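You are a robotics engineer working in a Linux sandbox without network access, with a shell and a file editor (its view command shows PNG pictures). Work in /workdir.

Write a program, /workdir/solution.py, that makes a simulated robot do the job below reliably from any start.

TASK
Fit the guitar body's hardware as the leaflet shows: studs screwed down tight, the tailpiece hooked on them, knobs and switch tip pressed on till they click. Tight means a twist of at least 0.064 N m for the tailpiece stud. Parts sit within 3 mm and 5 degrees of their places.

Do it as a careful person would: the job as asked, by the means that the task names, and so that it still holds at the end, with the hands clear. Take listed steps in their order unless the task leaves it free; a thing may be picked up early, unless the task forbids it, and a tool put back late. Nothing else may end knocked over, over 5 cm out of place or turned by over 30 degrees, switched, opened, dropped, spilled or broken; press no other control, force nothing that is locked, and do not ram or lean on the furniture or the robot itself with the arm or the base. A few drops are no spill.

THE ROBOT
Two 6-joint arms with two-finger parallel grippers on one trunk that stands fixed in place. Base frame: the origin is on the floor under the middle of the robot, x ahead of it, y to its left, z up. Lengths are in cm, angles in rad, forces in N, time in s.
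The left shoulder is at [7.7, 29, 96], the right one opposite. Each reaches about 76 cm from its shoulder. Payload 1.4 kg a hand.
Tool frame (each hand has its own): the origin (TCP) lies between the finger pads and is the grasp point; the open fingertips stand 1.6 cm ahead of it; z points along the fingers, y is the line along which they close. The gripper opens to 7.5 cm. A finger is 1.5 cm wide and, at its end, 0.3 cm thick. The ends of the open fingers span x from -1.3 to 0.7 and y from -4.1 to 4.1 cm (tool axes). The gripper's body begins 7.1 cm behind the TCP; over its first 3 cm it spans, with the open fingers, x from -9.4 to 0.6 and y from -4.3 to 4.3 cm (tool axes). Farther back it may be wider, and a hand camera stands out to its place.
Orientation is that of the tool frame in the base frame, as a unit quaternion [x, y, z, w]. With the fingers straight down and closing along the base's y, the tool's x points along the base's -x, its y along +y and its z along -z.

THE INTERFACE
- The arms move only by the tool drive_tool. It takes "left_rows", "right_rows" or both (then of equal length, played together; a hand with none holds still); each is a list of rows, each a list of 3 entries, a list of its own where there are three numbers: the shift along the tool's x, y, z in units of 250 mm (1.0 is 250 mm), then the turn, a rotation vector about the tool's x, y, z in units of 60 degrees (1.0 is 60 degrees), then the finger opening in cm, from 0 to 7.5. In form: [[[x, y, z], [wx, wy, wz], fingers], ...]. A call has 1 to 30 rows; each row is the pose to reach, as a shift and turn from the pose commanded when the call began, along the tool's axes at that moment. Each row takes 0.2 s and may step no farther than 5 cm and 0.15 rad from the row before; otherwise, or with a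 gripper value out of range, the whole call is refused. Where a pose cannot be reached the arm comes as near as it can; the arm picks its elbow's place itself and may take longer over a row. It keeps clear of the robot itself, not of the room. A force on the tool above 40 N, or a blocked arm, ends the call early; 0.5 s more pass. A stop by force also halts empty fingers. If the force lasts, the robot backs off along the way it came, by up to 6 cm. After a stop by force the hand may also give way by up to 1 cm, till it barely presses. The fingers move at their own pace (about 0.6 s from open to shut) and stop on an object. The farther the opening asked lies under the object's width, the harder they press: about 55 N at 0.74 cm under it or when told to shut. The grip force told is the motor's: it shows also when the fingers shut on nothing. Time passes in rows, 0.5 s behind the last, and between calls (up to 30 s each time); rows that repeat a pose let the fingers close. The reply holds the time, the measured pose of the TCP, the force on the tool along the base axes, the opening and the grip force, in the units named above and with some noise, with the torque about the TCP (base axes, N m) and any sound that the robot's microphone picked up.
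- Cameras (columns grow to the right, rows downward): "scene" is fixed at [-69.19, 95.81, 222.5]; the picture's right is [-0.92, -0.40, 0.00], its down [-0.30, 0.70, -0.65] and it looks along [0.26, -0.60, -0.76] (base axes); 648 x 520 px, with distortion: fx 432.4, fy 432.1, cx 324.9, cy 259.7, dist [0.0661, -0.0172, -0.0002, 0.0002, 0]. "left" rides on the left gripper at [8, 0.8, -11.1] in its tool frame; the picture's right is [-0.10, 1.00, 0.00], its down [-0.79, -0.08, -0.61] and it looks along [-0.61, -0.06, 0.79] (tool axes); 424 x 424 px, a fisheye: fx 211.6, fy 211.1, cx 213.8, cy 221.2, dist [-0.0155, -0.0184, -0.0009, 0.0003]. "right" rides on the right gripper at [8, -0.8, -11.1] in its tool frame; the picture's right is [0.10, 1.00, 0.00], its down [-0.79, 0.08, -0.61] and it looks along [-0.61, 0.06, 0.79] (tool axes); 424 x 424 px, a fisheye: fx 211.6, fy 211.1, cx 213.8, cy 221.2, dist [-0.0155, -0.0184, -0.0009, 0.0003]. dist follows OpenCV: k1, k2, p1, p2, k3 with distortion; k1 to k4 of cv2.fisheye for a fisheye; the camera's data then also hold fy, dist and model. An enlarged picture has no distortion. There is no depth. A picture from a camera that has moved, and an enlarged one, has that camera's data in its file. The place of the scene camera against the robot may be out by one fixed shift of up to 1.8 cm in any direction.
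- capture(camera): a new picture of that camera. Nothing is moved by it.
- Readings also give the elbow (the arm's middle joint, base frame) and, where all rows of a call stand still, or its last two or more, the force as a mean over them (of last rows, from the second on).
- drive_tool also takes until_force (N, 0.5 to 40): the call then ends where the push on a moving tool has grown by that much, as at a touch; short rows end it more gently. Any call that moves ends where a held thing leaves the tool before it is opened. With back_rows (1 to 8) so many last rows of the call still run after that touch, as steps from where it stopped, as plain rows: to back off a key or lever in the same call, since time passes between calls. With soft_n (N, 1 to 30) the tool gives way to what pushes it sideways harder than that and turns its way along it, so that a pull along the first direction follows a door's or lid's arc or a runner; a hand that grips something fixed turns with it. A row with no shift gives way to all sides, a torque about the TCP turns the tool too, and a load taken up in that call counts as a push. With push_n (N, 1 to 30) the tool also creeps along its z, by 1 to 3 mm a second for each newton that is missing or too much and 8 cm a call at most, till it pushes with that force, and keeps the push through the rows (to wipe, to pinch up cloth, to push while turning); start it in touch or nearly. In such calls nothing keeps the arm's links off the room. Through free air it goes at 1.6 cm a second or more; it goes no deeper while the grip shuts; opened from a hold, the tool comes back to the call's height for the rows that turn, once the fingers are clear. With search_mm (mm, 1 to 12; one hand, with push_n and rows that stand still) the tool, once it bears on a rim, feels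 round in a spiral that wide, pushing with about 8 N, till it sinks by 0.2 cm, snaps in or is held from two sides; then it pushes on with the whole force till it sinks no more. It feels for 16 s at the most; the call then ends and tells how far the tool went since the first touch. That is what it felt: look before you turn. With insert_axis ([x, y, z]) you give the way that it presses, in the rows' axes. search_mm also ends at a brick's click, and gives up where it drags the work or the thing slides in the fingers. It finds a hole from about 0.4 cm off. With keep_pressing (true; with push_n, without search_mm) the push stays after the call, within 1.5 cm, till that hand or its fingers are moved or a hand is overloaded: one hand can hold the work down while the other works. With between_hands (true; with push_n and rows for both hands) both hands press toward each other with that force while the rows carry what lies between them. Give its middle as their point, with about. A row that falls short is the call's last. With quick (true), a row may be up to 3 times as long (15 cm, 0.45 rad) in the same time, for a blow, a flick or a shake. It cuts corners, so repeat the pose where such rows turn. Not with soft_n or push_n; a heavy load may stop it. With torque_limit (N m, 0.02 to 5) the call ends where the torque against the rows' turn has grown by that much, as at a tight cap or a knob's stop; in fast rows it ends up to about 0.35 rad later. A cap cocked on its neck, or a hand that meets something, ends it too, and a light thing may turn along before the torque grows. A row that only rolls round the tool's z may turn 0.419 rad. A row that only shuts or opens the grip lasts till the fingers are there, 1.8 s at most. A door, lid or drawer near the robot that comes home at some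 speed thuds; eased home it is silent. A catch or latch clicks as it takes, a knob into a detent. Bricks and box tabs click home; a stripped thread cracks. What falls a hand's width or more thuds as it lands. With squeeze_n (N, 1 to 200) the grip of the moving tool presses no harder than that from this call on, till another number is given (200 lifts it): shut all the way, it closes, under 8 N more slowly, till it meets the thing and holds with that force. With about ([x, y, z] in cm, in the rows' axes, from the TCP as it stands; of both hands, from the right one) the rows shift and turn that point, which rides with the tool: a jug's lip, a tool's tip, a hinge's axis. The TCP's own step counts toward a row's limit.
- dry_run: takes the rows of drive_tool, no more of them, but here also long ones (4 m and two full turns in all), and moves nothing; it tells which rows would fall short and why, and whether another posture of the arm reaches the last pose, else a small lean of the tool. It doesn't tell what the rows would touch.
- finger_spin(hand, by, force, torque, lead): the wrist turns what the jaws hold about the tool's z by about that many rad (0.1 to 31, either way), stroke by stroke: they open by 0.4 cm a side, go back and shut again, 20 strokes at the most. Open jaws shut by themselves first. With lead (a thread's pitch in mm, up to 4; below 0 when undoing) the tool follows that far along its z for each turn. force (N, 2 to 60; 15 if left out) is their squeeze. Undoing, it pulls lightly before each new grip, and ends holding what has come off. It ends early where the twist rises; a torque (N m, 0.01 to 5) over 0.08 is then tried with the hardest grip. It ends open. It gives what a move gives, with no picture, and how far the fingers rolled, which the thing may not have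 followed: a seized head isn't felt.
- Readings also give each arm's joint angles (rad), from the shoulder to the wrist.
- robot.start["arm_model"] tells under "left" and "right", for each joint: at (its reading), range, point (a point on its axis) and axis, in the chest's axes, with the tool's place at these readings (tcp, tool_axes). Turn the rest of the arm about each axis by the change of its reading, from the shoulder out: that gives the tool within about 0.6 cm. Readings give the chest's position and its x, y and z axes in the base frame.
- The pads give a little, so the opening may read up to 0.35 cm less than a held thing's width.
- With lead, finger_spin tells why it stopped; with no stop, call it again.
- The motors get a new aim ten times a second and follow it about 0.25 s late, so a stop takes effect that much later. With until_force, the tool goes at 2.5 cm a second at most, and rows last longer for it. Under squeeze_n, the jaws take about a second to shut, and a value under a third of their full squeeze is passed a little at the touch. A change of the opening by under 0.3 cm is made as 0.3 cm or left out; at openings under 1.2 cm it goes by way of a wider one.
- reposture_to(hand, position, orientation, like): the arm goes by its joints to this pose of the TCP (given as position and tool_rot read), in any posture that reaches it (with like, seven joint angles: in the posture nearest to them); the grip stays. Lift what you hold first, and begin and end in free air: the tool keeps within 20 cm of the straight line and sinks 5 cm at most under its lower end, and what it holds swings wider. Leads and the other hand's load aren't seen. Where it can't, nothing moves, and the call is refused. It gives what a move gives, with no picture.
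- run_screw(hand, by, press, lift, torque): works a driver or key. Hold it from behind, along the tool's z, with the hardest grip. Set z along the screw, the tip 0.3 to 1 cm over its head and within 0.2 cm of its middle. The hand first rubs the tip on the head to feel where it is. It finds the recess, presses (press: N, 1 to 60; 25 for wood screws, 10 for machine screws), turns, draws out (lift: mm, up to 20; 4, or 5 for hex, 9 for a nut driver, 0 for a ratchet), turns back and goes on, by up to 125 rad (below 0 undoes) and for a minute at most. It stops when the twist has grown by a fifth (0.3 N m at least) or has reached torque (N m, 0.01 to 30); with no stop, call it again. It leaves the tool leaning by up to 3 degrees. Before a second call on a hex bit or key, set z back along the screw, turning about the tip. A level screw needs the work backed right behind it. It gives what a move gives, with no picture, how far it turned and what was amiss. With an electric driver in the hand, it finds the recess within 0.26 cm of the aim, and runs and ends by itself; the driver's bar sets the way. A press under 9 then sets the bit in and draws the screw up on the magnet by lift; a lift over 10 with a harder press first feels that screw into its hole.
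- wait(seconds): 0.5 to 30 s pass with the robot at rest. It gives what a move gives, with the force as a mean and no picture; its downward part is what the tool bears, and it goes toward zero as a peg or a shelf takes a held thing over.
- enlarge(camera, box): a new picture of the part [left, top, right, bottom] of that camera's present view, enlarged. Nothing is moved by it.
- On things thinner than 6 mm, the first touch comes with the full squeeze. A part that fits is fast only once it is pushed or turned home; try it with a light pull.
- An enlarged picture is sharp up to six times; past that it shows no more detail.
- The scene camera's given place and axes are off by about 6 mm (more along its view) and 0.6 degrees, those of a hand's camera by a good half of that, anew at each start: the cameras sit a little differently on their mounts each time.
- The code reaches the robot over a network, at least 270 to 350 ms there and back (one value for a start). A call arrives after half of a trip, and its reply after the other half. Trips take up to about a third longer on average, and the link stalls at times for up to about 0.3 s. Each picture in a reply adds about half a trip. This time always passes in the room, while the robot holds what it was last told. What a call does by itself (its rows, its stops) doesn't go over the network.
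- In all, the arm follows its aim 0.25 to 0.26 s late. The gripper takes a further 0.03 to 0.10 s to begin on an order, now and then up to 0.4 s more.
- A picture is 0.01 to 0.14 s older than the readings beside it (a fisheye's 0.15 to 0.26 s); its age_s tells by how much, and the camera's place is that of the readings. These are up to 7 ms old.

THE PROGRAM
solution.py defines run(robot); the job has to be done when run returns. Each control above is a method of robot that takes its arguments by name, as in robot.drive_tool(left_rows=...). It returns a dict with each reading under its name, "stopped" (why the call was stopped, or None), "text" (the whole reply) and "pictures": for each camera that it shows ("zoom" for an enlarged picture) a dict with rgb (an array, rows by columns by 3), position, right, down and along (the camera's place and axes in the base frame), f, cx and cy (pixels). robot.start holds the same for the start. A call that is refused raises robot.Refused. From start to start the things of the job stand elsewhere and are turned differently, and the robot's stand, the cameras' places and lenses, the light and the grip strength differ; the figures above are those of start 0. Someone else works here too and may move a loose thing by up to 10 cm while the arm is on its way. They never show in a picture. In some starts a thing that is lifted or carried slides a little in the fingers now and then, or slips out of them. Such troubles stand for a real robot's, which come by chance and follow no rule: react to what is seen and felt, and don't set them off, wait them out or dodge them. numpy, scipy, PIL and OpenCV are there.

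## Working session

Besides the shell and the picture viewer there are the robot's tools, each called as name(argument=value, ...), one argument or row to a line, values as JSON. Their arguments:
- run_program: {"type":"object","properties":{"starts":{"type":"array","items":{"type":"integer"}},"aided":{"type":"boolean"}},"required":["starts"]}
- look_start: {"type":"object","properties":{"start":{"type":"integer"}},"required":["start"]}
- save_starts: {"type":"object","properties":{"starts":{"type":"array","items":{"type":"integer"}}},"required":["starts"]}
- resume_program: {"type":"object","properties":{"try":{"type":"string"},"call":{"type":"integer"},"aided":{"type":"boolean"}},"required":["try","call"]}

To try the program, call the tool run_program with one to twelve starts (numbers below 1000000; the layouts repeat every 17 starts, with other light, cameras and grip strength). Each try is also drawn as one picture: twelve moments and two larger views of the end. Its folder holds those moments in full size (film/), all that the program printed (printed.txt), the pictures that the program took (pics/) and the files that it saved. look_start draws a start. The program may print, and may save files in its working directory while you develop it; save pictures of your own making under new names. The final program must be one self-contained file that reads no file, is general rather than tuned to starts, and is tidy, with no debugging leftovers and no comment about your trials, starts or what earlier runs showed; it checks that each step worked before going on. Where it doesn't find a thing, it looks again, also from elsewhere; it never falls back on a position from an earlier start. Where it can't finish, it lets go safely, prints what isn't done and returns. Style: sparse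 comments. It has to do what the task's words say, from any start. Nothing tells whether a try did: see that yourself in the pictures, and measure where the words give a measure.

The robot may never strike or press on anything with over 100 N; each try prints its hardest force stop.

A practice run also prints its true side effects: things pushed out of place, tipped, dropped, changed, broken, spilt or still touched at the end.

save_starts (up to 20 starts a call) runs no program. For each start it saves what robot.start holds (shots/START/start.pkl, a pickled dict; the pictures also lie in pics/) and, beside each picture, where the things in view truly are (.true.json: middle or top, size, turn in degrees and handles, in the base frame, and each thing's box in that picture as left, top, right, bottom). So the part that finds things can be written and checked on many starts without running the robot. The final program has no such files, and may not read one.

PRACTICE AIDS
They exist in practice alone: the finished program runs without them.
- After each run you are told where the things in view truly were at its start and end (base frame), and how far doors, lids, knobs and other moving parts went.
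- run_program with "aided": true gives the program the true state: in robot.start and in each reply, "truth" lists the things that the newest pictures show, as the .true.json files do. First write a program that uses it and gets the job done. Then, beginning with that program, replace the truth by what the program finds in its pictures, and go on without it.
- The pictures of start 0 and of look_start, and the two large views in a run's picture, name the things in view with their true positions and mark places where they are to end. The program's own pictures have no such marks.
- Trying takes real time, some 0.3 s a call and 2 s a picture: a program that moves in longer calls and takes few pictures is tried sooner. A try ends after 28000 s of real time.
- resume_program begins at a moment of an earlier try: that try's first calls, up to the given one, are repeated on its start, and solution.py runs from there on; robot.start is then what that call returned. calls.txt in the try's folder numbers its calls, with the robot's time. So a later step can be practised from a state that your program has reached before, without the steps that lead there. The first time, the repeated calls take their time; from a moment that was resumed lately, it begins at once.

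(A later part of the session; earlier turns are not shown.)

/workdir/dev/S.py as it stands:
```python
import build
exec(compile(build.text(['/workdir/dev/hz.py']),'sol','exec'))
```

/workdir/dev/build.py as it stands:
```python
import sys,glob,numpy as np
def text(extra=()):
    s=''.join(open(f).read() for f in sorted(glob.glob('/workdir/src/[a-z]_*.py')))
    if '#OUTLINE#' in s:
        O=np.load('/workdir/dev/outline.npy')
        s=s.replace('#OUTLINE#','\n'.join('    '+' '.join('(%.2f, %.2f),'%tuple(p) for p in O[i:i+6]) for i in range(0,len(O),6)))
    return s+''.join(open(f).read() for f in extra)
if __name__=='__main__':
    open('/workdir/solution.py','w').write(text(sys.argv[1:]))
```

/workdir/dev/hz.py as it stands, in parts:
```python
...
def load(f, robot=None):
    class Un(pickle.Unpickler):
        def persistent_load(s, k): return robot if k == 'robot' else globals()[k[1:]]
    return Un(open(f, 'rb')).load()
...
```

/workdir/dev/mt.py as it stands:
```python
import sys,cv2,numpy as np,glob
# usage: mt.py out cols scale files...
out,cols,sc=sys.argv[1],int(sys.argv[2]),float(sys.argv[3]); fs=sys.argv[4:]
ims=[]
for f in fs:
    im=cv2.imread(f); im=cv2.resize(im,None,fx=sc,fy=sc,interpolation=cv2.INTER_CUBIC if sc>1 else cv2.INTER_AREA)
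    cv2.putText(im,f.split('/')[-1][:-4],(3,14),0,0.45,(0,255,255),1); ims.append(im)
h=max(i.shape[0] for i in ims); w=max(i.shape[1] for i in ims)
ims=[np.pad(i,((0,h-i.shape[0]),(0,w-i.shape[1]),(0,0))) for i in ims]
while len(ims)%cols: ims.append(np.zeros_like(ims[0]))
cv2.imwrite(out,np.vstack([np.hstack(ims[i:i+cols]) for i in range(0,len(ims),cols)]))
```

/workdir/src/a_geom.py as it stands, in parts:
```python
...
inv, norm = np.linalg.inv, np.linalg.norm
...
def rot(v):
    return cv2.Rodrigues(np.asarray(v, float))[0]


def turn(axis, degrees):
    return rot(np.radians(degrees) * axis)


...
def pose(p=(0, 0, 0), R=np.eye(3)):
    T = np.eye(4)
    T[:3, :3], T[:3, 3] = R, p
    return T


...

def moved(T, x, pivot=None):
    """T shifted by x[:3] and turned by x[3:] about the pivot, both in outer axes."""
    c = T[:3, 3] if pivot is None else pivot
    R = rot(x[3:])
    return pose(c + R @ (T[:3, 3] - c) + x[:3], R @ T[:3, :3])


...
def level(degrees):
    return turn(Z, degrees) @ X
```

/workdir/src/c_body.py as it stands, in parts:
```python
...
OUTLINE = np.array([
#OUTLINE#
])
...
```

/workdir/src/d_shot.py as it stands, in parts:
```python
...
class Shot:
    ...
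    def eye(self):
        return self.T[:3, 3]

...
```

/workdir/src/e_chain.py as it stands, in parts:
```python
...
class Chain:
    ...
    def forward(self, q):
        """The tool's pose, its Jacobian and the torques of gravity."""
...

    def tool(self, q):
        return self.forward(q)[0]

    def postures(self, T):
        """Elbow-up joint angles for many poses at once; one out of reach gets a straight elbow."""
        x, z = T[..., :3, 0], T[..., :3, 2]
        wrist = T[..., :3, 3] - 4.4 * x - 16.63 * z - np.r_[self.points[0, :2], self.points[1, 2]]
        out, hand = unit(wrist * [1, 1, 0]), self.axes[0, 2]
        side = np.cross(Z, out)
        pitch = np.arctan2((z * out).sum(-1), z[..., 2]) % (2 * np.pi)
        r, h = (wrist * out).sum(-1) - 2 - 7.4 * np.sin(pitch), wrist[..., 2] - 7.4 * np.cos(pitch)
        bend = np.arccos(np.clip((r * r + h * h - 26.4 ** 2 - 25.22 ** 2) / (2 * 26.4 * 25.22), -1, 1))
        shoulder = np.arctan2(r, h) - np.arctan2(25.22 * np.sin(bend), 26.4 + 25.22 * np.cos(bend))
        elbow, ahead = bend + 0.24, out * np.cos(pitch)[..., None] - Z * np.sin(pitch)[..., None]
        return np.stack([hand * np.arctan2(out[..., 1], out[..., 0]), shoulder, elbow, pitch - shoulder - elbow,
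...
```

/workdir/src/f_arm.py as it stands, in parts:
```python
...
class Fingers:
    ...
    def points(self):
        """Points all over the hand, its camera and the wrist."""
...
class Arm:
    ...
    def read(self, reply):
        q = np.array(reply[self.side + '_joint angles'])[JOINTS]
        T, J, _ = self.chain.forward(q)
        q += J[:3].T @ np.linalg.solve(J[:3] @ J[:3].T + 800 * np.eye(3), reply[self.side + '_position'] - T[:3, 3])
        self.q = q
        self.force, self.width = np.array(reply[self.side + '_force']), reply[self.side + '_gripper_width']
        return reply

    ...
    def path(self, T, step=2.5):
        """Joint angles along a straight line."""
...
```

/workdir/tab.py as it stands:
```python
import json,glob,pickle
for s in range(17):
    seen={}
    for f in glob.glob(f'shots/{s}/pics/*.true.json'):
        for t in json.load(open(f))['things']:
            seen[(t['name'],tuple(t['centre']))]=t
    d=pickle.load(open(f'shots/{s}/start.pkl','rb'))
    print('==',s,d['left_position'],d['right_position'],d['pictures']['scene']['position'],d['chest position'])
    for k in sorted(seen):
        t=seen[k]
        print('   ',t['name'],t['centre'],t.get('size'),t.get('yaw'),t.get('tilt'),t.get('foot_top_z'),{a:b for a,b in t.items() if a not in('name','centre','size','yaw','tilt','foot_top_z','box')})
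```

View /workdir/start0/pics/000_scene.png

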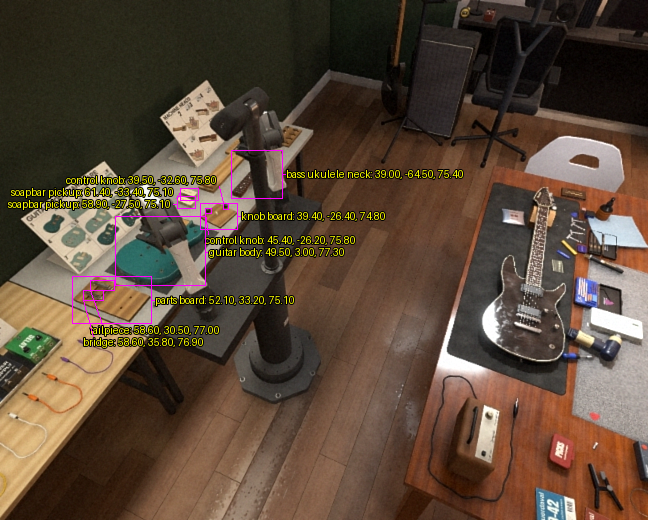

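```bash
cd /workdir; python3 dev/mt.py dev/m.png 4 1 shots/0/pics/000_left.png shots/0/pics/000_right.png shots/5/pics/000_left.png shots/5/pics/000_right.png shots/9/pics/000_left.png shots/9/pics/000_right.png shots/13/pics/000_left.png shots/13/pics/000_right.png shots/14/pics/000_left.png shots/14/pics/000_right.png shots/16/pics/000_left.png shots/16/pics/000_right.png; cat shots/1/pics/000_right.true.json | head -c 1500; python3 tab.py | head -150
```

```text
{"time_s": 0.0, "things": [{"name": "soapbar pickup", "centre": [63.1, -24.6, 75.1], "size": [3.5, 8.6, 2.3], "yaw": 21.0, "tilt": 0, "foot_top_z": [74.0, 76.3], "box": [157, 247, 197, 270]}, {"name": "soapbar pickup", "centre": [50.7, -27.2, 75.1], "size": [3.5, 8.6, 2.3], "yaw": 137.0, "tilt": 0, "foot_top_z": [74.0, 76.3], "box": [143, 193, 186, 235]}, {"name": "tailpiece", "centre": [41.5, 24.1, 77.0], "size": [1.7, 10.2, 1.4], "yaw": -90.0, "tilt": 0, "foot_top_z": [76.3, 77.7], "box": [375, 188, 399, 225]}, {"name": "bridge", "centre": [41.5, 29.5, 76.9], "size": [1.4, 8.7, 1.2], "yaw": -90.0, "tilt": 0, "foot_top_z": [76.3, 77.5], "box": [388, 195, 406, 225]}, {"name": "tailpiece stud", "centre": [26.8, 34.4, 74.6], "size": [1.3, 1.3, 2.2], "yaw": -17.0, "tilt": 90, "foot_top_z": [74.0, 75.3]}, {"name": "tailpiece stud", "centre": [54.8, 18.3, 74.6], "size": [1.3, 1.3, 2.2], "yaw": 78.0, "tilt": 90, "foot_top_z": [74.0, 75.3], "box": [343, 239, 350, 245]}, {"name": "control knob", "centre": [20.1, -29.7, 75.8], "size": [2.5, 2.4, 1.6], "yaw": -39.0, "tilt": 0, "foot_top_z": [75.0, 76.6], "box": [145, 37, 168, 56]}, {"name": "control knob", "centre": [30.0, -36.2, 75.4], "size": [2.5, 2.4, 1.6], "yaw": 64.0, "tilt": 40, "foot_top_z": [73.7, 77.1], "box": [104, 96, 124, 116]}, {"name": "control knob", "centre":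 [41.1, -28.6, 74.8], "size": [2.5, 2.4, 1.6], "yaw": -173.0, "tilt": 0, "foot_top_z": [74.0, 75.6], "box": [150, 160, 166, 176]}, {"name": "switch tip", "centre":== 0 [30.59, 12.75, 97.21] [24.78, -47.73, 96.75] [-69.19  95.81 222.5 ] [0.01, 0.0, 96.0]
    bass ukulele neck [39.0, -64.5, 75.4] [44.6, 8.2, 2.8] -90.0 0 [74.0, 76.8] {}
    bridge [58.6, 35.8, 76.9] [1.4, 8.7, 1.2] -89.0 0 [76.3, 77.5] {}
    control knob [39.5, -32.6, 75.8] [2.5, 2.4, 1.6] -110.0 0 [75.0, 76.6] {}
    control knob [45.4, -26.2, 75.8] [2.5, 2.4, 1.6] 41.0 0 [75.0, 76.6] {}
    guitar body [49.5, 3.0, 77.3] [38.0, 30.0, 6.1] -90.0 0 [74.2, 80.3] {}
    knob board [39.4, -26.4, 74.8] [12.5, 12.5, 1.7] -99.0 0 [74.0, 75.7] {}
    parts board [52.1, 33.2, 75.1] [13.0, 27.0, 2.3] -89.0 0 [74.0, 76.3] {}
    soapbar pickup [58.9, -27.5, 75.1] [3.5, 8.6, 2.3] -95.0 0 [74.0, 76.3] {}
    soapbar pickup [61.4, -33.4, 75.1] [3.5, 8.6, 2.3] 89.0 0 [74.0, 76.3] {}
    tailpiece [58.6, 30.5, 77.0] [1.7, 10.2, 1.4] -89.0 0 [76.3, 77.7] {}
    tailpiece stud [34.5, 29.4, 74.6] [1.3, 1.3, 2.2] 113.0 90 [74.0, 75.3] {}
== 1 [26.07, 8.02, 100.66] [34.11, -19.79, 97.01] [-26.29  64.   209.51] [-0.01, -0.01, 95.98]
    bridge [41.5, 29.5, 76.9] [1.4, 8.7, 1.2] -90.0 0 [76.3, 77.5] {}
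    control knob [20.1, -29.7, 75.8] [2.5, 2.4, 1.6] -39.0 0 [75.0, 76.6] {}
    control knob [30.0, -36.2, 75.4] [2.5, 2.4, 1.6] 64.0 40 [73.7, 77.1] {}
    control knob [41.1, -28.6, 74.8] [2.5, 2.4, 1.6] -173.0 0 [74.0, 75.6] {}
    guitar body [34.5, -2.0, 77.3] [38.0, 30.0, 6.1] -90.0 0 [74.2, 80.3] {}
    knob board [23.4, -29.4, 74.8] [12.5, 12.5, 1.7] -89.0 0 [74.0, 75.7] {}
    leaflet [69.3, 4.1, 87.3] [42.0, 19.3, 26.5] -94.0 0 [74.0, 100.5] {}
    parts board [35.0, 27.0, 75.1] [13.0, 27.0, 2.3] -90.0 0 [74.0, 76.3] {}
    soapbar pickup [50.7, -27.2, 75.1] [3.5, 8.6, 2.3] 137.0 0 [74.0, 76.3] {}
    soapbar pickup [63.1, -24.6, 75.1] [3.5, 8.6, 2.3] 21.0 0 [74.0, 76.3] {}
    switch tip [40.4, -22.8, 74.4] [1.0, 1.0, 1.8] 96.0 85 [73.8, 75.1] {}
    tailpiece [41.5, 24.1, 77.0] [1.7, 10.2, 1.4] -90.0 0 [76.3, 77.7] {}
    tailpiece stud [26.8, 34.4, 74.6] [1.3, 1.3, 2.2] -17.0 90 [74.0, 75.3] {}
    tailpiece stud [54.8, 18.3, 74.6] [1.3, 1.3, 2.2] 78.0 90 [74.0, 75.3] {}
== 2 [27.33, 0.18, 97.31] [30.11, -25.33, 96.95] [-107.67 -230.43  210.12] [0.0, 0.02, 95.99]
    bridge [46.5, 29.5, 76.9] [1.4, 8.7, 1.2] -90.0 0 [76.3, 77.5] {}
    control knob [21.5, -28.2, 74.8] [2.5, 2.4, 1.6] 9.0 0 [74.0, 75.6] {}
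    control knob [21.6, -37.1, 74.8] [2.5, 2.4, 1.6] -108.0 0 [74.0, 75.6] {}
    control knob [37.3, -45.7, 74.8] [2.5, 2.4, 1.6] 35.0 0 [74.0, 75.6] {}
    guitar body [39.5, -2.0, 77.3] [38.0, 30.0, 6.1] -90.0 0 [74.2, 80.3] {}
    knob board [31.5, -31.5, 74.8] [12.5, 12.5, 1.7] -90.0 0 [74.0, 75.7] {}
    parts board [40.0, 27.0, 75.1] [13.0, 27.0, 2.3] -90.0 0 [74.0, 76.3] {}
    soapbar pickup [44.7, -28.7, 75.1] [3.5, 8.6, 2.3] -94.0 0 [74.0, 76.3] {}
    soapbar pickup [48.0, -35.2, 75.1] [3.5, 8.6, 2.3] -94.0 0 [74.0, 76.3] {}
    tailpiece [46.5, 24.1, 77.0] [1.7, 10.2, 1.4] -90.0 0 [76.3, 77.7] {}
    tailpiece stud [22.8, 22.2, 74.6] [1.3, 1.3, 2.2] 99.0 90 [74.0, 75.3] {}
== 3 [32.22, 9.11, 97.04] [33.58, -20.66, 96.98] [ -21.17 -156.43  185.71] [-0.01, 0.01, 96.01]
    bridge [38.1, 33.9, 76.9] [1.4, 8.7, 1.2] -87.0 0 [76.3, 77.5] {}
    control knob [49.6, -36.4, 74.8] [2.5, 2.4, 1.6] -123.0 0 [74.0, 75.6] {}
    control knob [50.2, -29.5, 74.8] [2.5, 2.4, 1.6] 76.0 0 [74.0, 75.6] {}
    control knob [51.7, -19.1, 74.8] [2.5, 2.4, 1.6] 104.0 0 [74.0, 75.6] {}
    guitar body [34.5, 3.0, 77.3] [38.0, 30.0, 6.1] -90.0 0 [74.2, 80.3] {}
    knob board [26.5, -26.5, 74.8] [12.5, 12.5, 1.7] -90.0 0 [74.0, 75.7] {}
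    leaflet [68.5, -7.3, 87.3] [42.0, 19.3, 26.5] -82.0 0 [74.0, 100.5] {}
    parts board [31.7, 31.0, 75.1] [13.0, 27.0, 2.3] -87.0 0 [74.0, 76.3] {}
    soapbar pickup [38.5, -21.5, 75.1] [3.5, 8.6, 2.3] -47.0 0 [74.0, 76.3] {}
    soapbar pickup [40.2, -29.3, 75.1] [3.5, 8.6, 2.3] 94.0 0 [74.0, 76.3] {}
    switch tip [36.6, -34.2, 74.4] [1.0, 1.0, 1.8] -30.0 85 [73.8, 75.1] {}
    tailpiece [38.4, 28.6, 77.0] [1.7, 10.2, 1.4] -87.0 0 [76.3, 77.7] {}
    tailpiece stud [49.9, 28.5, 74.6] [1.3, 1.3, 2.2] -12.0 90 [74.0, 75.3] {}
    tailpiece stud [52.4, 16.3, 74.6] [1.3, 1.3, 2.2] -98.0 90 [74.0, 75.3] {}
== 4 [33.17, 21.7, 96.98] [28.15, -43.8, 99.7] [-130.73   96.44  205.28] [-0.01, 0.0, 95.99]
    bass ukulele neck [29.0, -54.5, 75.4] [44.6, 8.2, 2.8] -90.0 0 [74.0, 76.8] {}
    bridge [43.6, 46.1, 76.9] [1.4, 8.7, 1.2] -89.0 0 [76.3, 77.5] {}
    control knob [28.0, -20.7, 75.8] [2.5, 2.4, 1.6] 164.0 0 [75.0, 76.6] {}
    control knob [40.8, -12.9, 74.8] [2.5, 2.4, 1.6] 20.0 0 [74.0, 75.6] {}
    control knob [53.3, -26.1, 74.8] [2.5, 2.4, 1.6] 36.0 0 [74.0, 75.6] {}
    guitar body [39.5, 13.0, 77.3] [38.0, 30.0, 6.1] -90.0 0 [74.2, 80.3] {}
    knob board [29.1, -18.6, 74.8] [12.5, 12.5, 1.7] -104.0 0 [74.0, 75.7] {}
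    leaflet [69.8, 5.6, 87.3] [42.0, 19.3, 26.5] -91.0 0 [74.0, 100.5] {}
    parts board [37.1, 43.5, 75.1] [13.0, 27.0, 2.3] -89.0 0 [74.0, 76.3] {}
    soapbar pickup [43.8, -23.6, 75.1] [3.5, 8.6, 2.3] -70.0 0 [74.0, 76.3] {}
    soapbar pickup [49.0, -12.2, 75.1] [3.5, 8.6, 2.3] -64.0 0 [74.0, 76.3] {}
    switch tip [29.9, -8.9, 74.4] [1.0, 1.0, 1.8] -101.0 85 [73.8, 75.1] {}
    tailpiece [43.6, 40.7, 77.0] [1.7, 10.2, 1.4] -89.0 0 [76.3, 77.7] {}
== 5 [26.15, 46.3, 101.52] [31.25, -10.95, 97.08] [-108.09   79.12  229.22] [0.0, -0.01, 96.0]
    bridge [47.2, 38.3, 76.9] [1.4, 8.7, 1.2] -90.0 0 [76.3, 77.5] {}
    control knob [26.8, -28.6, 75.3] [2.5, 2.4, 1.6] -173.0 33 [74.0, 76.7] {}
    control knob [35.1, -33.8, 74.8] [2.5, 2.4, 1.6] 88.0 0 [74.0, 75.6] {}
    control knob [43.1, -15.2, 74.8] [2.5, 2.4, 1.6] 59.0 0 [74.0, 75.6] {}
    guitar body [39.5, 8.0, 77.3] [38.0, 30.0, 6.1] -90.0 0 [74.2, 80.3] {}
    knob board [30.4, -20.9, 74.8] [12.5, 12.5, 1.7] -84.0 0 [74.0, 75.7] {}
    orange patch plug [38.6, 73.5, 74.7] [1.3, 1.3, 7.3] -90.0 90 [74.0, 75.3] {}
    parts board [40.7, 35.8, 75.1] [13.0, 27.0, 2.3] -90.0 0 [74.0, 76.3] {}
    purple power lead [28.7, 62.5, 74.3] None None None None {'corners': [[36.5, 58.5, 74.6], [36.5, 66.5, 74.6], [23.6, 65.0, 74.2], [24.5, 58.4, 74.2]], 'top_z': 74.6}
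    purple power plug [38.5, 58.5, 74.6] [1.1, 1.1, 4.5] -90.0 90 [74.0, 75.1] {}
    purple power plug [38.5, 66.5, 74.6] [1.1, 1.1, 4.5] -90.0 90 [74.0, 75.1] {}
    soapbar pickup [47.6, -25.2, 75.1] [3.5, 8.6, 2.3] 29.0 0 [74.0, 76.3] {}
    soapbar pickup [57.4, -28.3, 75.1] [3.5, 8.6, 2.3] -42.0 0 [74.0, 76.3] {}
    switch tip [28.0, -33.8, 74.4] [1.0, 1.0, 1.8] -87.0 85 [73.8, 75.1] {}
    tailpiece [47.2, 33.0, 77.0] [1.7, 10.2, 1.4] -90.0 0 [76.3, 77.7] {}
    tailpiece stud [29.4, 45.5, 74.6] [1.3, 1.3, 2.2] 0.0 90 [74.0, 75.3] {}
== 6 [24.89, 47.57, 96.69] [27.21, -44.7, 96.74] [ -4.09  82.78 201.92] [0.0, 0.0, 95.99]
    bass ukulele neck [34.0, -54.5, 75.4] [44.6, 8.2, 2.8] -90.0 0 [74.0, 76.8] {}
    bridge [53.8, 44.7, 76.9] [1.4, 8.7, 1.2] -90.0 0 [76.3, 77.5] {}
    control knob [26.3, -13.3, 74.8] [2.5, 2.4, 1.6] -99.0 0 [74.0, 75.6] {}
    control knob [30.8, -27.6, 74.8] [2.5, 2.4, 1.6] -28.0 0 [74.0, 75.6] {}
    control knob [57.1, -20.9, 74.8] [2.5, 2.4, 1.6] -115.0 0 [74.0, 75.6] {}
    guitar body [44.5, 13.0, 77.3] [38.0, 30.0, 6.1] -90.0 0 [74.2, 80.3] {}
    knob board [36.5, -16.5, 74.8] [12.5, 12.5, 1.7] -90.0 0 [74.0, 75.7] {}
    orange patch plug [43.6, 78.5, 74.7] [1.3, 1.3, 7.3] -90.0 90 [74.0, 75.3] {}
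    parts board [47.3, 42.2, 75.1] [13.0, 27.0, 2.3] -90.0 0 [74.0, 76.3] {}
    purple power lead [33.7, 67.5, 74.3] None None None None {'corners': [[41.5, 63.5, 74.6], [41.5, 71.5, 74.6], [28.6, 70.0, 74.2], [29.5, 63.4, 74.2]], 'top_z': 74.6}
    purple power plug [43.5, 63.5, 74.6] [1.1, 1.1, 4.5] -90.0 90 [74.0, 75.1] {}
    purple power plug [43.5, 71.5, 74.6] [1.1, 1.1, 4.5] -90.0 90 [74.0, 75.1] {}
    soapbar pickup [48.7, -13.1, 75.1] [3.5, 8.6, 2.3] 44.0 0 [74.0, 76.3] {}
    soapbar pickup [60.6, -10.7, 75.1] [3.5, 8.6, 2.3] -96.0 0 [74.0, 76.3] {}
    tailpiece [53.8, 39.4, 77.0] [1.7, 10.2, 1.4] -90.0 0 [76.3, 77.7] {}
    tailpiece stud [28.8, 44.7, 74.6] [1.3, 1.3, 2.2] 27.0 90 [74.0, 75.3] {}
== 7 [26.41, 7.55, 96.94] [24.64, -47.5, 99.96] [-38.27  58.8  218.61] [-0.01, -0.02, 95.99]
    bass ukulele neck [39.0, -64.5, 75.4] [44.6, 8.2, 2.8] -90.0 0 [74.0, 76.8] {}
    bridge [56.5, 34.5, 76.9] [1.4, 8.7, 1.2] -90.0 0 [76.3, 77.5] {}
    control knob [32.6, -26.5, 75.8] [2.5, 2.4, 1.6] -108.0 0 [75.0, 76.6] {}
    control knob [42.1, -36.8, 75.8] [2.5, 2.4, 1.6] 175.0 0 [75.0, 76.6] {}
    control knob [57.6, -35.4, 74.8] [2.5, 2.4, 1.6] 18.0 0 [74.0, 75.6] {}
    guitar body [49.5, 3.0, 77.3] [38.0, 30.0, 6.1] -90.0 0 [74.2, 80.3] {}
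    knob board [37.4, -30.2, 74.8] [12.5, 12.5, 1.7] -99.0 0 [74.0, 75.7] {}
    parts board [50.0, 32.0, 75.1] [13.0, 27.0, 2.3] -90.0 0 [74.0, 76.3] {}
    soapbar pickup [53.7, -20.2, 75.1] [3.5, 8.6, 2.3] -81.0 0 [74.0, 76.3] {}
    soapbar pickup [64.0, -25.7, 75.1] [3.5, 8.6, 2.3] -36.0 0 [74.0, 76.3] {}
    tailpiece [56.5, 29.1, 77.0] [1.7, 10.2, 1.4] -90.0 0 [76.3, 77.7] {}
    tailpiece stud [31.5, 35.6, 74.6] [1.3, 1.3, 2.2] -41.0 90 [74.0, 75.3] {}
    tailpiece stud [32.5, 26.4, 74.6] [1.3, 1.3, 2.2] 38.0 90 [74.0, 75.3] {}
== 8 [27.26, 1.79, 97.27] [26.33, -29.41, 96.91] [ -96.61 -228.52  216.63] [0.01, 0.01, 96.01]
    bridge [45.1, 23.3, 76.9] [1.4, 8.7, 1.2] -90.0 0 [76.3, 77.5] {}
    control knob [25.6, -47.7, 74.8] [2.5, 2.4, 1.6] 162.0 0 [74.0, 75.6] {}
    control knob [30.1, -41.8, 75.8] [2.5, 2.4, 1.6] 125.0 0 [75.0, 76.6] {}
    control knob [36.5, -39.8, 74.8] [2.5, 2.4, 1.6] -110.0 0 [74.0, 75.6] {}
    guitar body [34.5, -7.0, 77.3] [38.0, 30.0, 6.1] -90.0 0 [74.2, 80.3] {}
    knob board [23.7, -37.6, 74.8] [12.5, 12.5, 1.7] -83.0 0 [74.0, 75.7] {}
    leaflet [67.8, -11.2, 87.3] [42.0, 19.3, 26.5] -97.0 0 [74.0, 100.5] {}
    parts board [38.6, 20.8, 75.1] [13.0, 27.0, 2.3] -90.0 0 [74.0, 76.3] {}
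    soapbar pickup [46.0, -30.0, 75.1] [3.5, 8.6, 2.3] -84.0 0 [74.0, 76.3] {}
    soapbar pickup [50.0, -41.5, 75.1] [3.5, 8.6, 2.3] -29.0 0 [74.0, 76.3] {}
    switch tip [22.9, -45.0, 74.4] [1.0, 1.0, 1.8] 82.0 85 [73.8, 75.1] {}
    tailpiece [45.1, 18.0, 77.0] [1.7, 10.2, 1.4] -90.0 0 [76.3, 77.7] {}
    tailpiece stud [21.1, 20.1, 74.6] [1.3, 1.3, 2.2] 104.0 90 [74.0, 75.3] {}
    tailpiece stud [46.4, 30.1, 74.6] [1.3, 1.3, 2.2] 26.0 90 [74.0, 75.3] {}
== 9 [30.72, 12.45, 100.05] [27.25, -44.65, 96.83] [-63.67 115.17 209.39] [0.01, -0.0, 96.01]
    bass ukulele neck [39.0, -59.5, 75.4] [44.6, 8.2, 2.8] -90.0 0 [74.0, 76.8] {}
    bridge [56.5, 39.5, 76.9] [1.4, 8.7, 1.2] -90.0 0 [76.3, 77.5] {}
    control knob [39.0, -20.3, 75.8] [2.5, 2.4, 1.6] 28.0 0 [75.0, 76.6] {}
    control knob [42.9, -18.4, 75.8] [2.5, 2.4, 1.6] 89.0 0 [75.0, 76.6] {}
    guitar body [49.5, 8.0, 77.3] [38.0, 30.0, 6.1] -90.0 0 [74.2, 80.3] {}
    knob board [38.8, -21.4, 74.8] [12.5, 12.5, 1.7] -62.0 0 [74.0, 75.7] {}
    parts board [50.0, 37.0, 75.1] [13.0, 27.0, 2.3] -90.0 0 [74.0, 76.3] {}
    soapbar pickup [53.7, -19.6, 75.1] [3.5, 8.6, 2.3] 35.0 0 [74.0, 76.3] {}
    soapbar pickup [73.7, -18.2, 75.1] [3.5, 8.6, 2.3] 108.0 0 [74.0, 76.3] {}
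    tailpiece [56.5, 34.1, 77.0] [1.7, 10.2, 1.4] -90.0 0 [76.3, 77.7] {}
    tailpiece stud [31.6, 34.1, 74.6] [1.3, 1.3, 2.2] -104.0 90 [74.0, 75.3] {}
== 10 [33.81, 20.21, 97.0] [28.37, -42.34, 96.47] [-27.18  73.26 212.87] [-0.0, 0.0, 96.0]
    bass ukulele neck [29.0, -54.5, 75.4] [44.6, 8.2, 2.8] -90.0 0 [74.0, 76.8] {}
    bridge [46.3, 42.9, 76.9] [1.4, 8.7, 1.2] -90.0 0 [76.3, 77.5] {}
    control knob [36.0, -17.3, 75.8] [2.5, 2.4, 1.6] -18.0 0 [75.0, 76.6] {}
    control knob [52.1, -19.8, 74.8] [2.5, 2.4, 1.6] 102.0 0 [74.0, 75.6] {}
    control knob [58.3, -18.0, 74.8] [2.5, 2.4, 1.6] 60.0 0 [74.0, 75.6] {}
    guitar body [39.5, 13.0, 77.3] [38.0, 30.0, 6.1] -90.0 0 [74.2, 80.3] {}Exception ignored on flushing sys.stdout:
BrokenPipeError: [Errno 32] Broken pipe
```

View /workdir/dev/m.png

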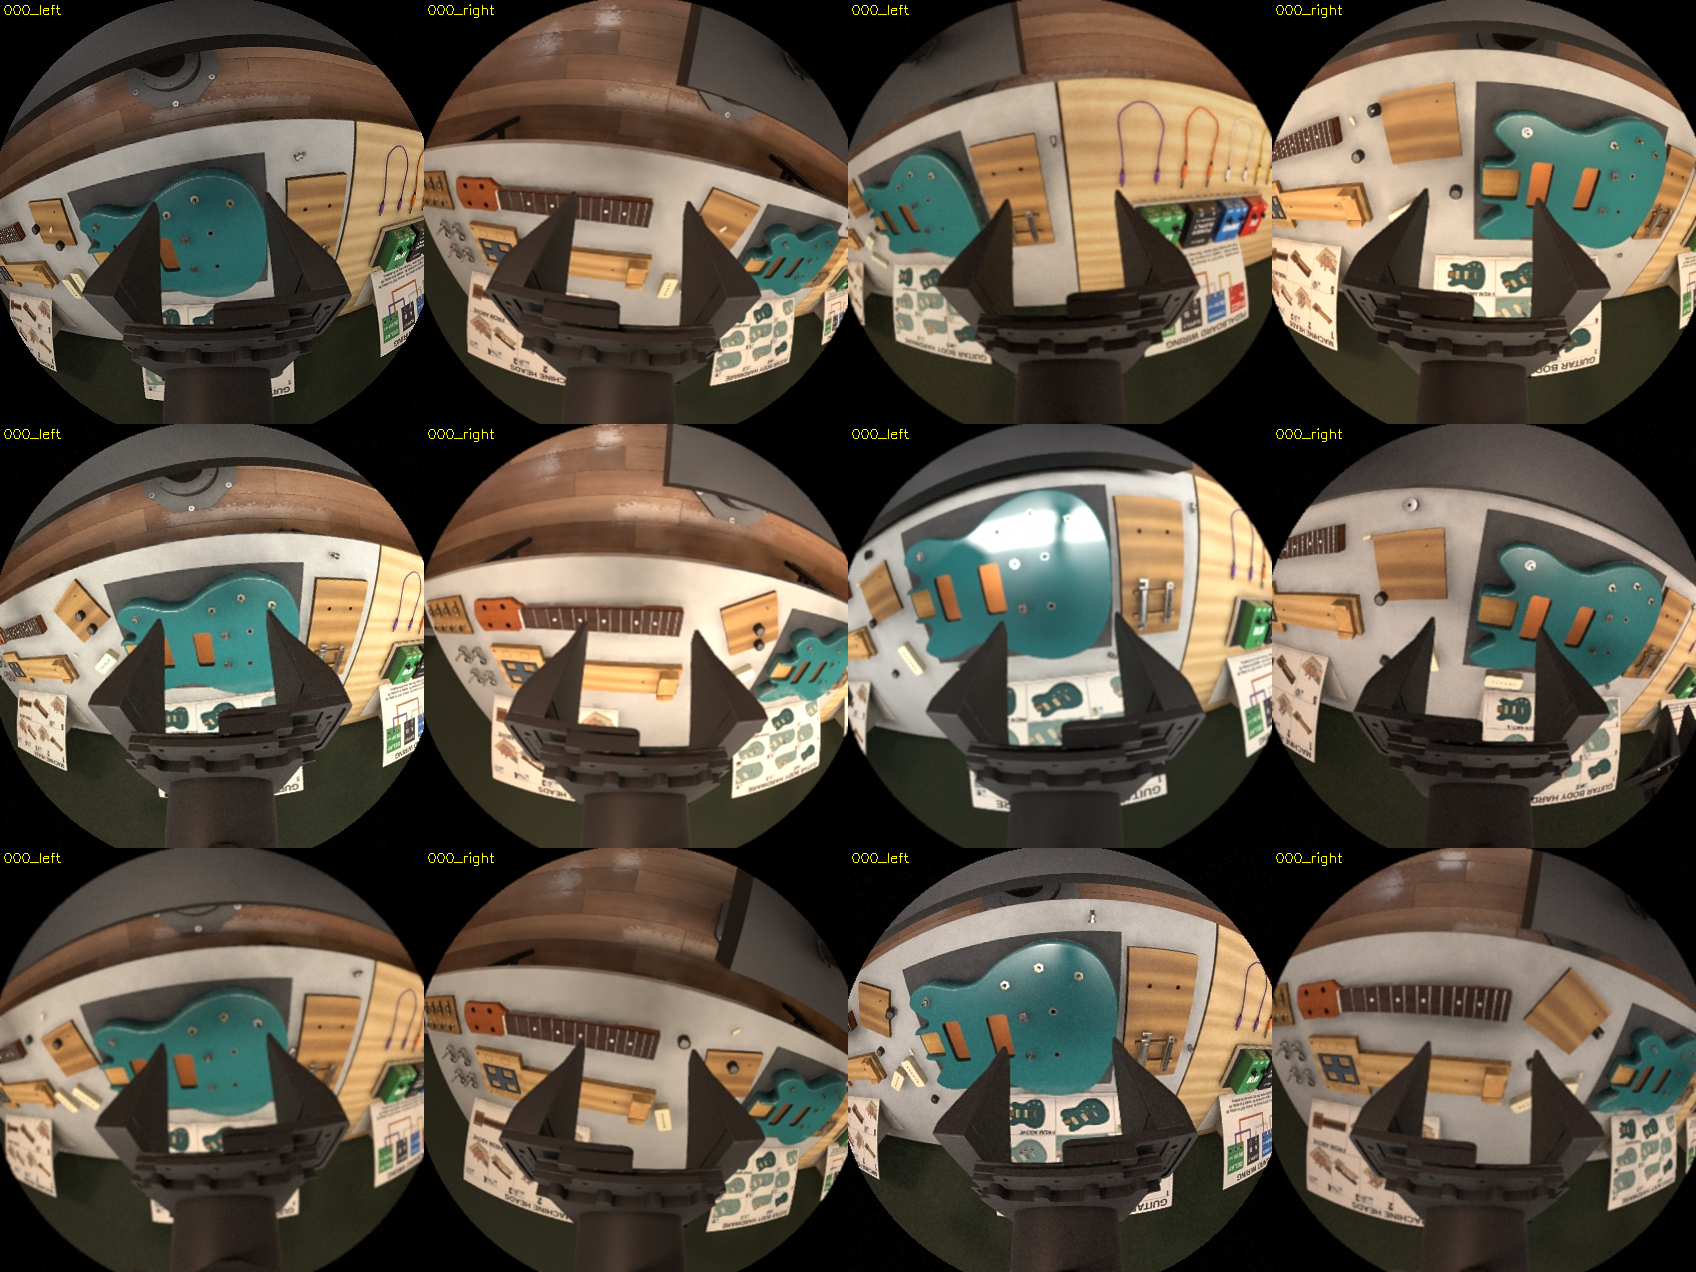

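```bash
cd /workdir; cp -r src src_old; python3 - <<'EOF'
import re
def sub(f,a,b):
    s=open(f).read(); assert a in s,(f,a); open(f,'w').write(s.replace(a,b))
sub('src/a_geom.py','''    return rot(np.radians(degrees) * axis)
''','''    a, K = np.radians(degrees)[..., None, None], np.cross(np.eye(3), axis)
    return np.eye(3) + np.sin(a) * K + (1 - np.cos(a)) * K @ K
''')
sub('src/a_geom.py','''    T = np.eye(4)
    T[:3, :3], T[:3, 3] = R, p
    return T
''','''    T = np.zeros(np.broadcast_shapes(np.shape(p)[:-1], R.shape[:-2]) + (4, 4))
    T[..., :3, :3], T[..., :3, 3], T[..., 3, 3] = R, p, 1
    return T


def raised(T, height):
    return pose(np.multiply.outer(height, Z)) @ T
''')
sub('src/a_geom.py','''def moved(T, x''','''def placed(T, points):
    """The same points under each of many poses."""
    return points @ np.swapaxes(T[..., :3, :3], -1, -2) + T[..., None, :3, 3]


def moved(T, x''')
sub('src/a_geom.py','''    return turn(Z, degrees) @ X
''','''    return turn(Z, degrees) @ X


def combinations(*values):
    return [v.ravel() for v in np.meshgrid(*values, indexing='ij')]
''')
sub('src/e_chain.py','''    def tool(self, q):
        return self.forward(q)[0]
''','''    def tool(self, q):
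        T = np.eye(4)
        for i in range(6):
            R = turn(self.axes[i], np.degrees(q[..., i] - self.zero[i]))
            T = T @ pose(self.points[i] - R @ self.points[i], R)
        return T @ self.home

    def apart(self, q, points):
        """How far the hand is from the robot's own shelf and the foot of this arm."""
        P = placed(self.tool(q), points)
        shelf = norm(np.maximum(abs(P - [0, 0, 82]) - [15.3, 40.6, 2.5], 0), axis=-1)
        foot = np.hypot(norm(P[..., :2] - self.points[0, :2], axis=-1), np.maximum(abs(P[..., 2] - 90) - 8, 0)) - 4
        return np.minimum(shelf, foot).min(-1)
''')
EOF
cat > dev/q1.py <<'EOF'
from S import *
V=load('/workdir/runs/031_start1/views.pkl') if os.path.exists('/workdir/runs/031_start1/views.pkl') else None
for v in V[:3]: print(v[0],[ (s.size,s.f) for s in v[1]])
print(OUTLINE.min(0),OUTLINE.max(0),len(OUTLINE)); print(OUTLINE[OUTLINE[:,1]<-12])
st,log=load('/workdir/runs/030_start1/log.pkl')
for n,k,r in log:
    if 'snap' in r['text']: print(r.keys(), r['text'][-200:])
print(st['arm_model']['left']['range'])
EOF
cd dev; python3 q1.py; ls ../runs/031_start1; tail -5 ../runs/031_start1/printed.txt
```

```text
tip [(array([424, 424]), array([211.6, 211.1])), (array([424, 424]), array([1389.8, 1389.8]))]
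tip hover [(array([424, 424]), array([211.6, 211.1])), (array([424, 424]), array([1581.7, 1581.7]))]
tip low [(array([424, 424]), array([211.6, 211.1])), (array([424, 424]), array([1581.7, 1581.7]))]
[-14.99 -18.87] [14.93 19.  ] 48
[[  3.68 -17.72]
 [  3.88 -16.1 ]
 [  4.55 -15.12]
 [  5.71 -15.06]
 [  6.64 -16.05]
 [  8.15 -17.74]
 [  9.4  -18.87]
 [ 10.55 -18.64]
 [ 11.54 -17.52]
 [ 12.14 -15.78]
 [ 12.19 -13.13]
 [-11.7  -14.03]
 [-11.08 -15.77]
 [ -9.87 -16.85]
 [ -8.69 -17.11]
 [ -7.4  -16.17]
 [ -6.2  -14.92]
 [ -5.2  -14.03]
 [ -4.19 -14.44]
 [ -3.71 -15.56]
 [ -3.7  -17.72]]
dict_keys(['stopped', 'text', 't', 'left_position', 'left_tool_rot', 'left_force', 'left_mean force', 'left_torque', 'left_gripper_width', 'left_grip_force', 'left_joint angles', 'left_elbow', 'right_position', 'right_tool_rot', 'right_force', 'right_mean force', 'right_torque', 'right_gripper_width', 'right_grip_force', 'right_joint angles', 'right_elbow', "right joints allow a turn about the tool's z of", 'chest position', 'chest axes', 'heard', 'truth', 'pictures']) -17.51, 119.02]
right joints allow a turn about the tool's z of: [1.92, -1.047]
chest position: [-0.03, -0.01, 95.98]
chest axes: [[1.0, 0.0, 0.0002], [0.0, 1.0, 0.0], [-0.0002, 0.0, 1.0]]
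heard: snap
[[-2.58309, 3.01942], [-1.53589, 2.05949], [0.0, 0.0], [0.03491, 3.05433], [-1.53589, 1.53589], [0.03491, 3.10669], [-2.05949, 2.05949]]
calls.txt
film
film.png
laid.ck
log.pkl
pics
printed.txt
show0.png
solution.py
tilted.ck
views.pkl
    return self.follow(self.path(T, step), **options)
           ~~~~~~~~~~~^^^^^^^^^^^^^^^^^^^^^^^^^^^^^^^
  File "solution.py", line 667, in follow
    raise Trouble('the %s arm was held up (%s)' % (self.side, reply['stopped']))
<run_path>.Trouble: the right arm was held up (None)
```

```bash
cd /workdir; grep -h "#" runs/*/printed.txt | sed 's/#[0-9]*//; s/[-0-9.]\+/N/g' | sort | uniq -c | sort -rn | head -20; cd dev; cat > q1.py <<'EOF'
from S import *
import glob
seen=set()
for f in sorted(glob.glob('/workdir/runs/0[23]*/log.pkl')):
    try: st,log=load(f)
    except Exception as e: continue
    for n,k,r in log:
        if r['stopped'] or 'as far' in r['text']:
            key=(str(r['stopped'])[:30],'as far' in r['text'])
            if key not in seen: seen.add(key); print(f,repr(r['stopped']),[l for l in r['text'].split('\n') if 'as far' in l],[x for x in r if not x.startswith(('left','right','chest'))])
EOF
python3 q1.py
```

```text
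      2     right hand out of reach, approached as far as the arm can: row N (row N: the arm would meet the robot's body; short by N cm and N rad)
      1 tw N N [N  N N] | tw N N [N N N] | tw N N [N  N N] | tw N N [ N N   N] | tw N N [ N    N N] | tw N N [N  N  N] | tw N N [N N N] | tw N N [N N N] | tw N N [N  N  N  ] | tw N N [ N  N   N] | tw N N [N  N N] |     stopped in row N (left hand): the held thing left the tool; the commanded pose is now the measured one
      1     right hand out of reach, approached as far as the arm can: row N (row N: the arm would meet the other arm; short by N cm and N rad)
      1     left hand out of reach, approached as far as the arm can: row N (row N: the arm would meet the robot's body; short by N cm and N rad)
      1     heard: snap
/workdir/runs/022_start1/log.pkl 'stopped in row 1 (left hand): the held thing left the tool; the commanded pose is now the measured one' [] ['stopped', 'text', 't', 'stopped in row 1 (left hand)', 'truth', 'pictures']
/workdir/runs/023_start1/log.pkl None ["left hand out of reach, approached as far as the arm can: row 22 (row 22: the arm would meet the robot's body; short by 0.3 cm and 0.122 rad)"] ['stopped', 'text', 't', 'truth', 'pictures']
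```

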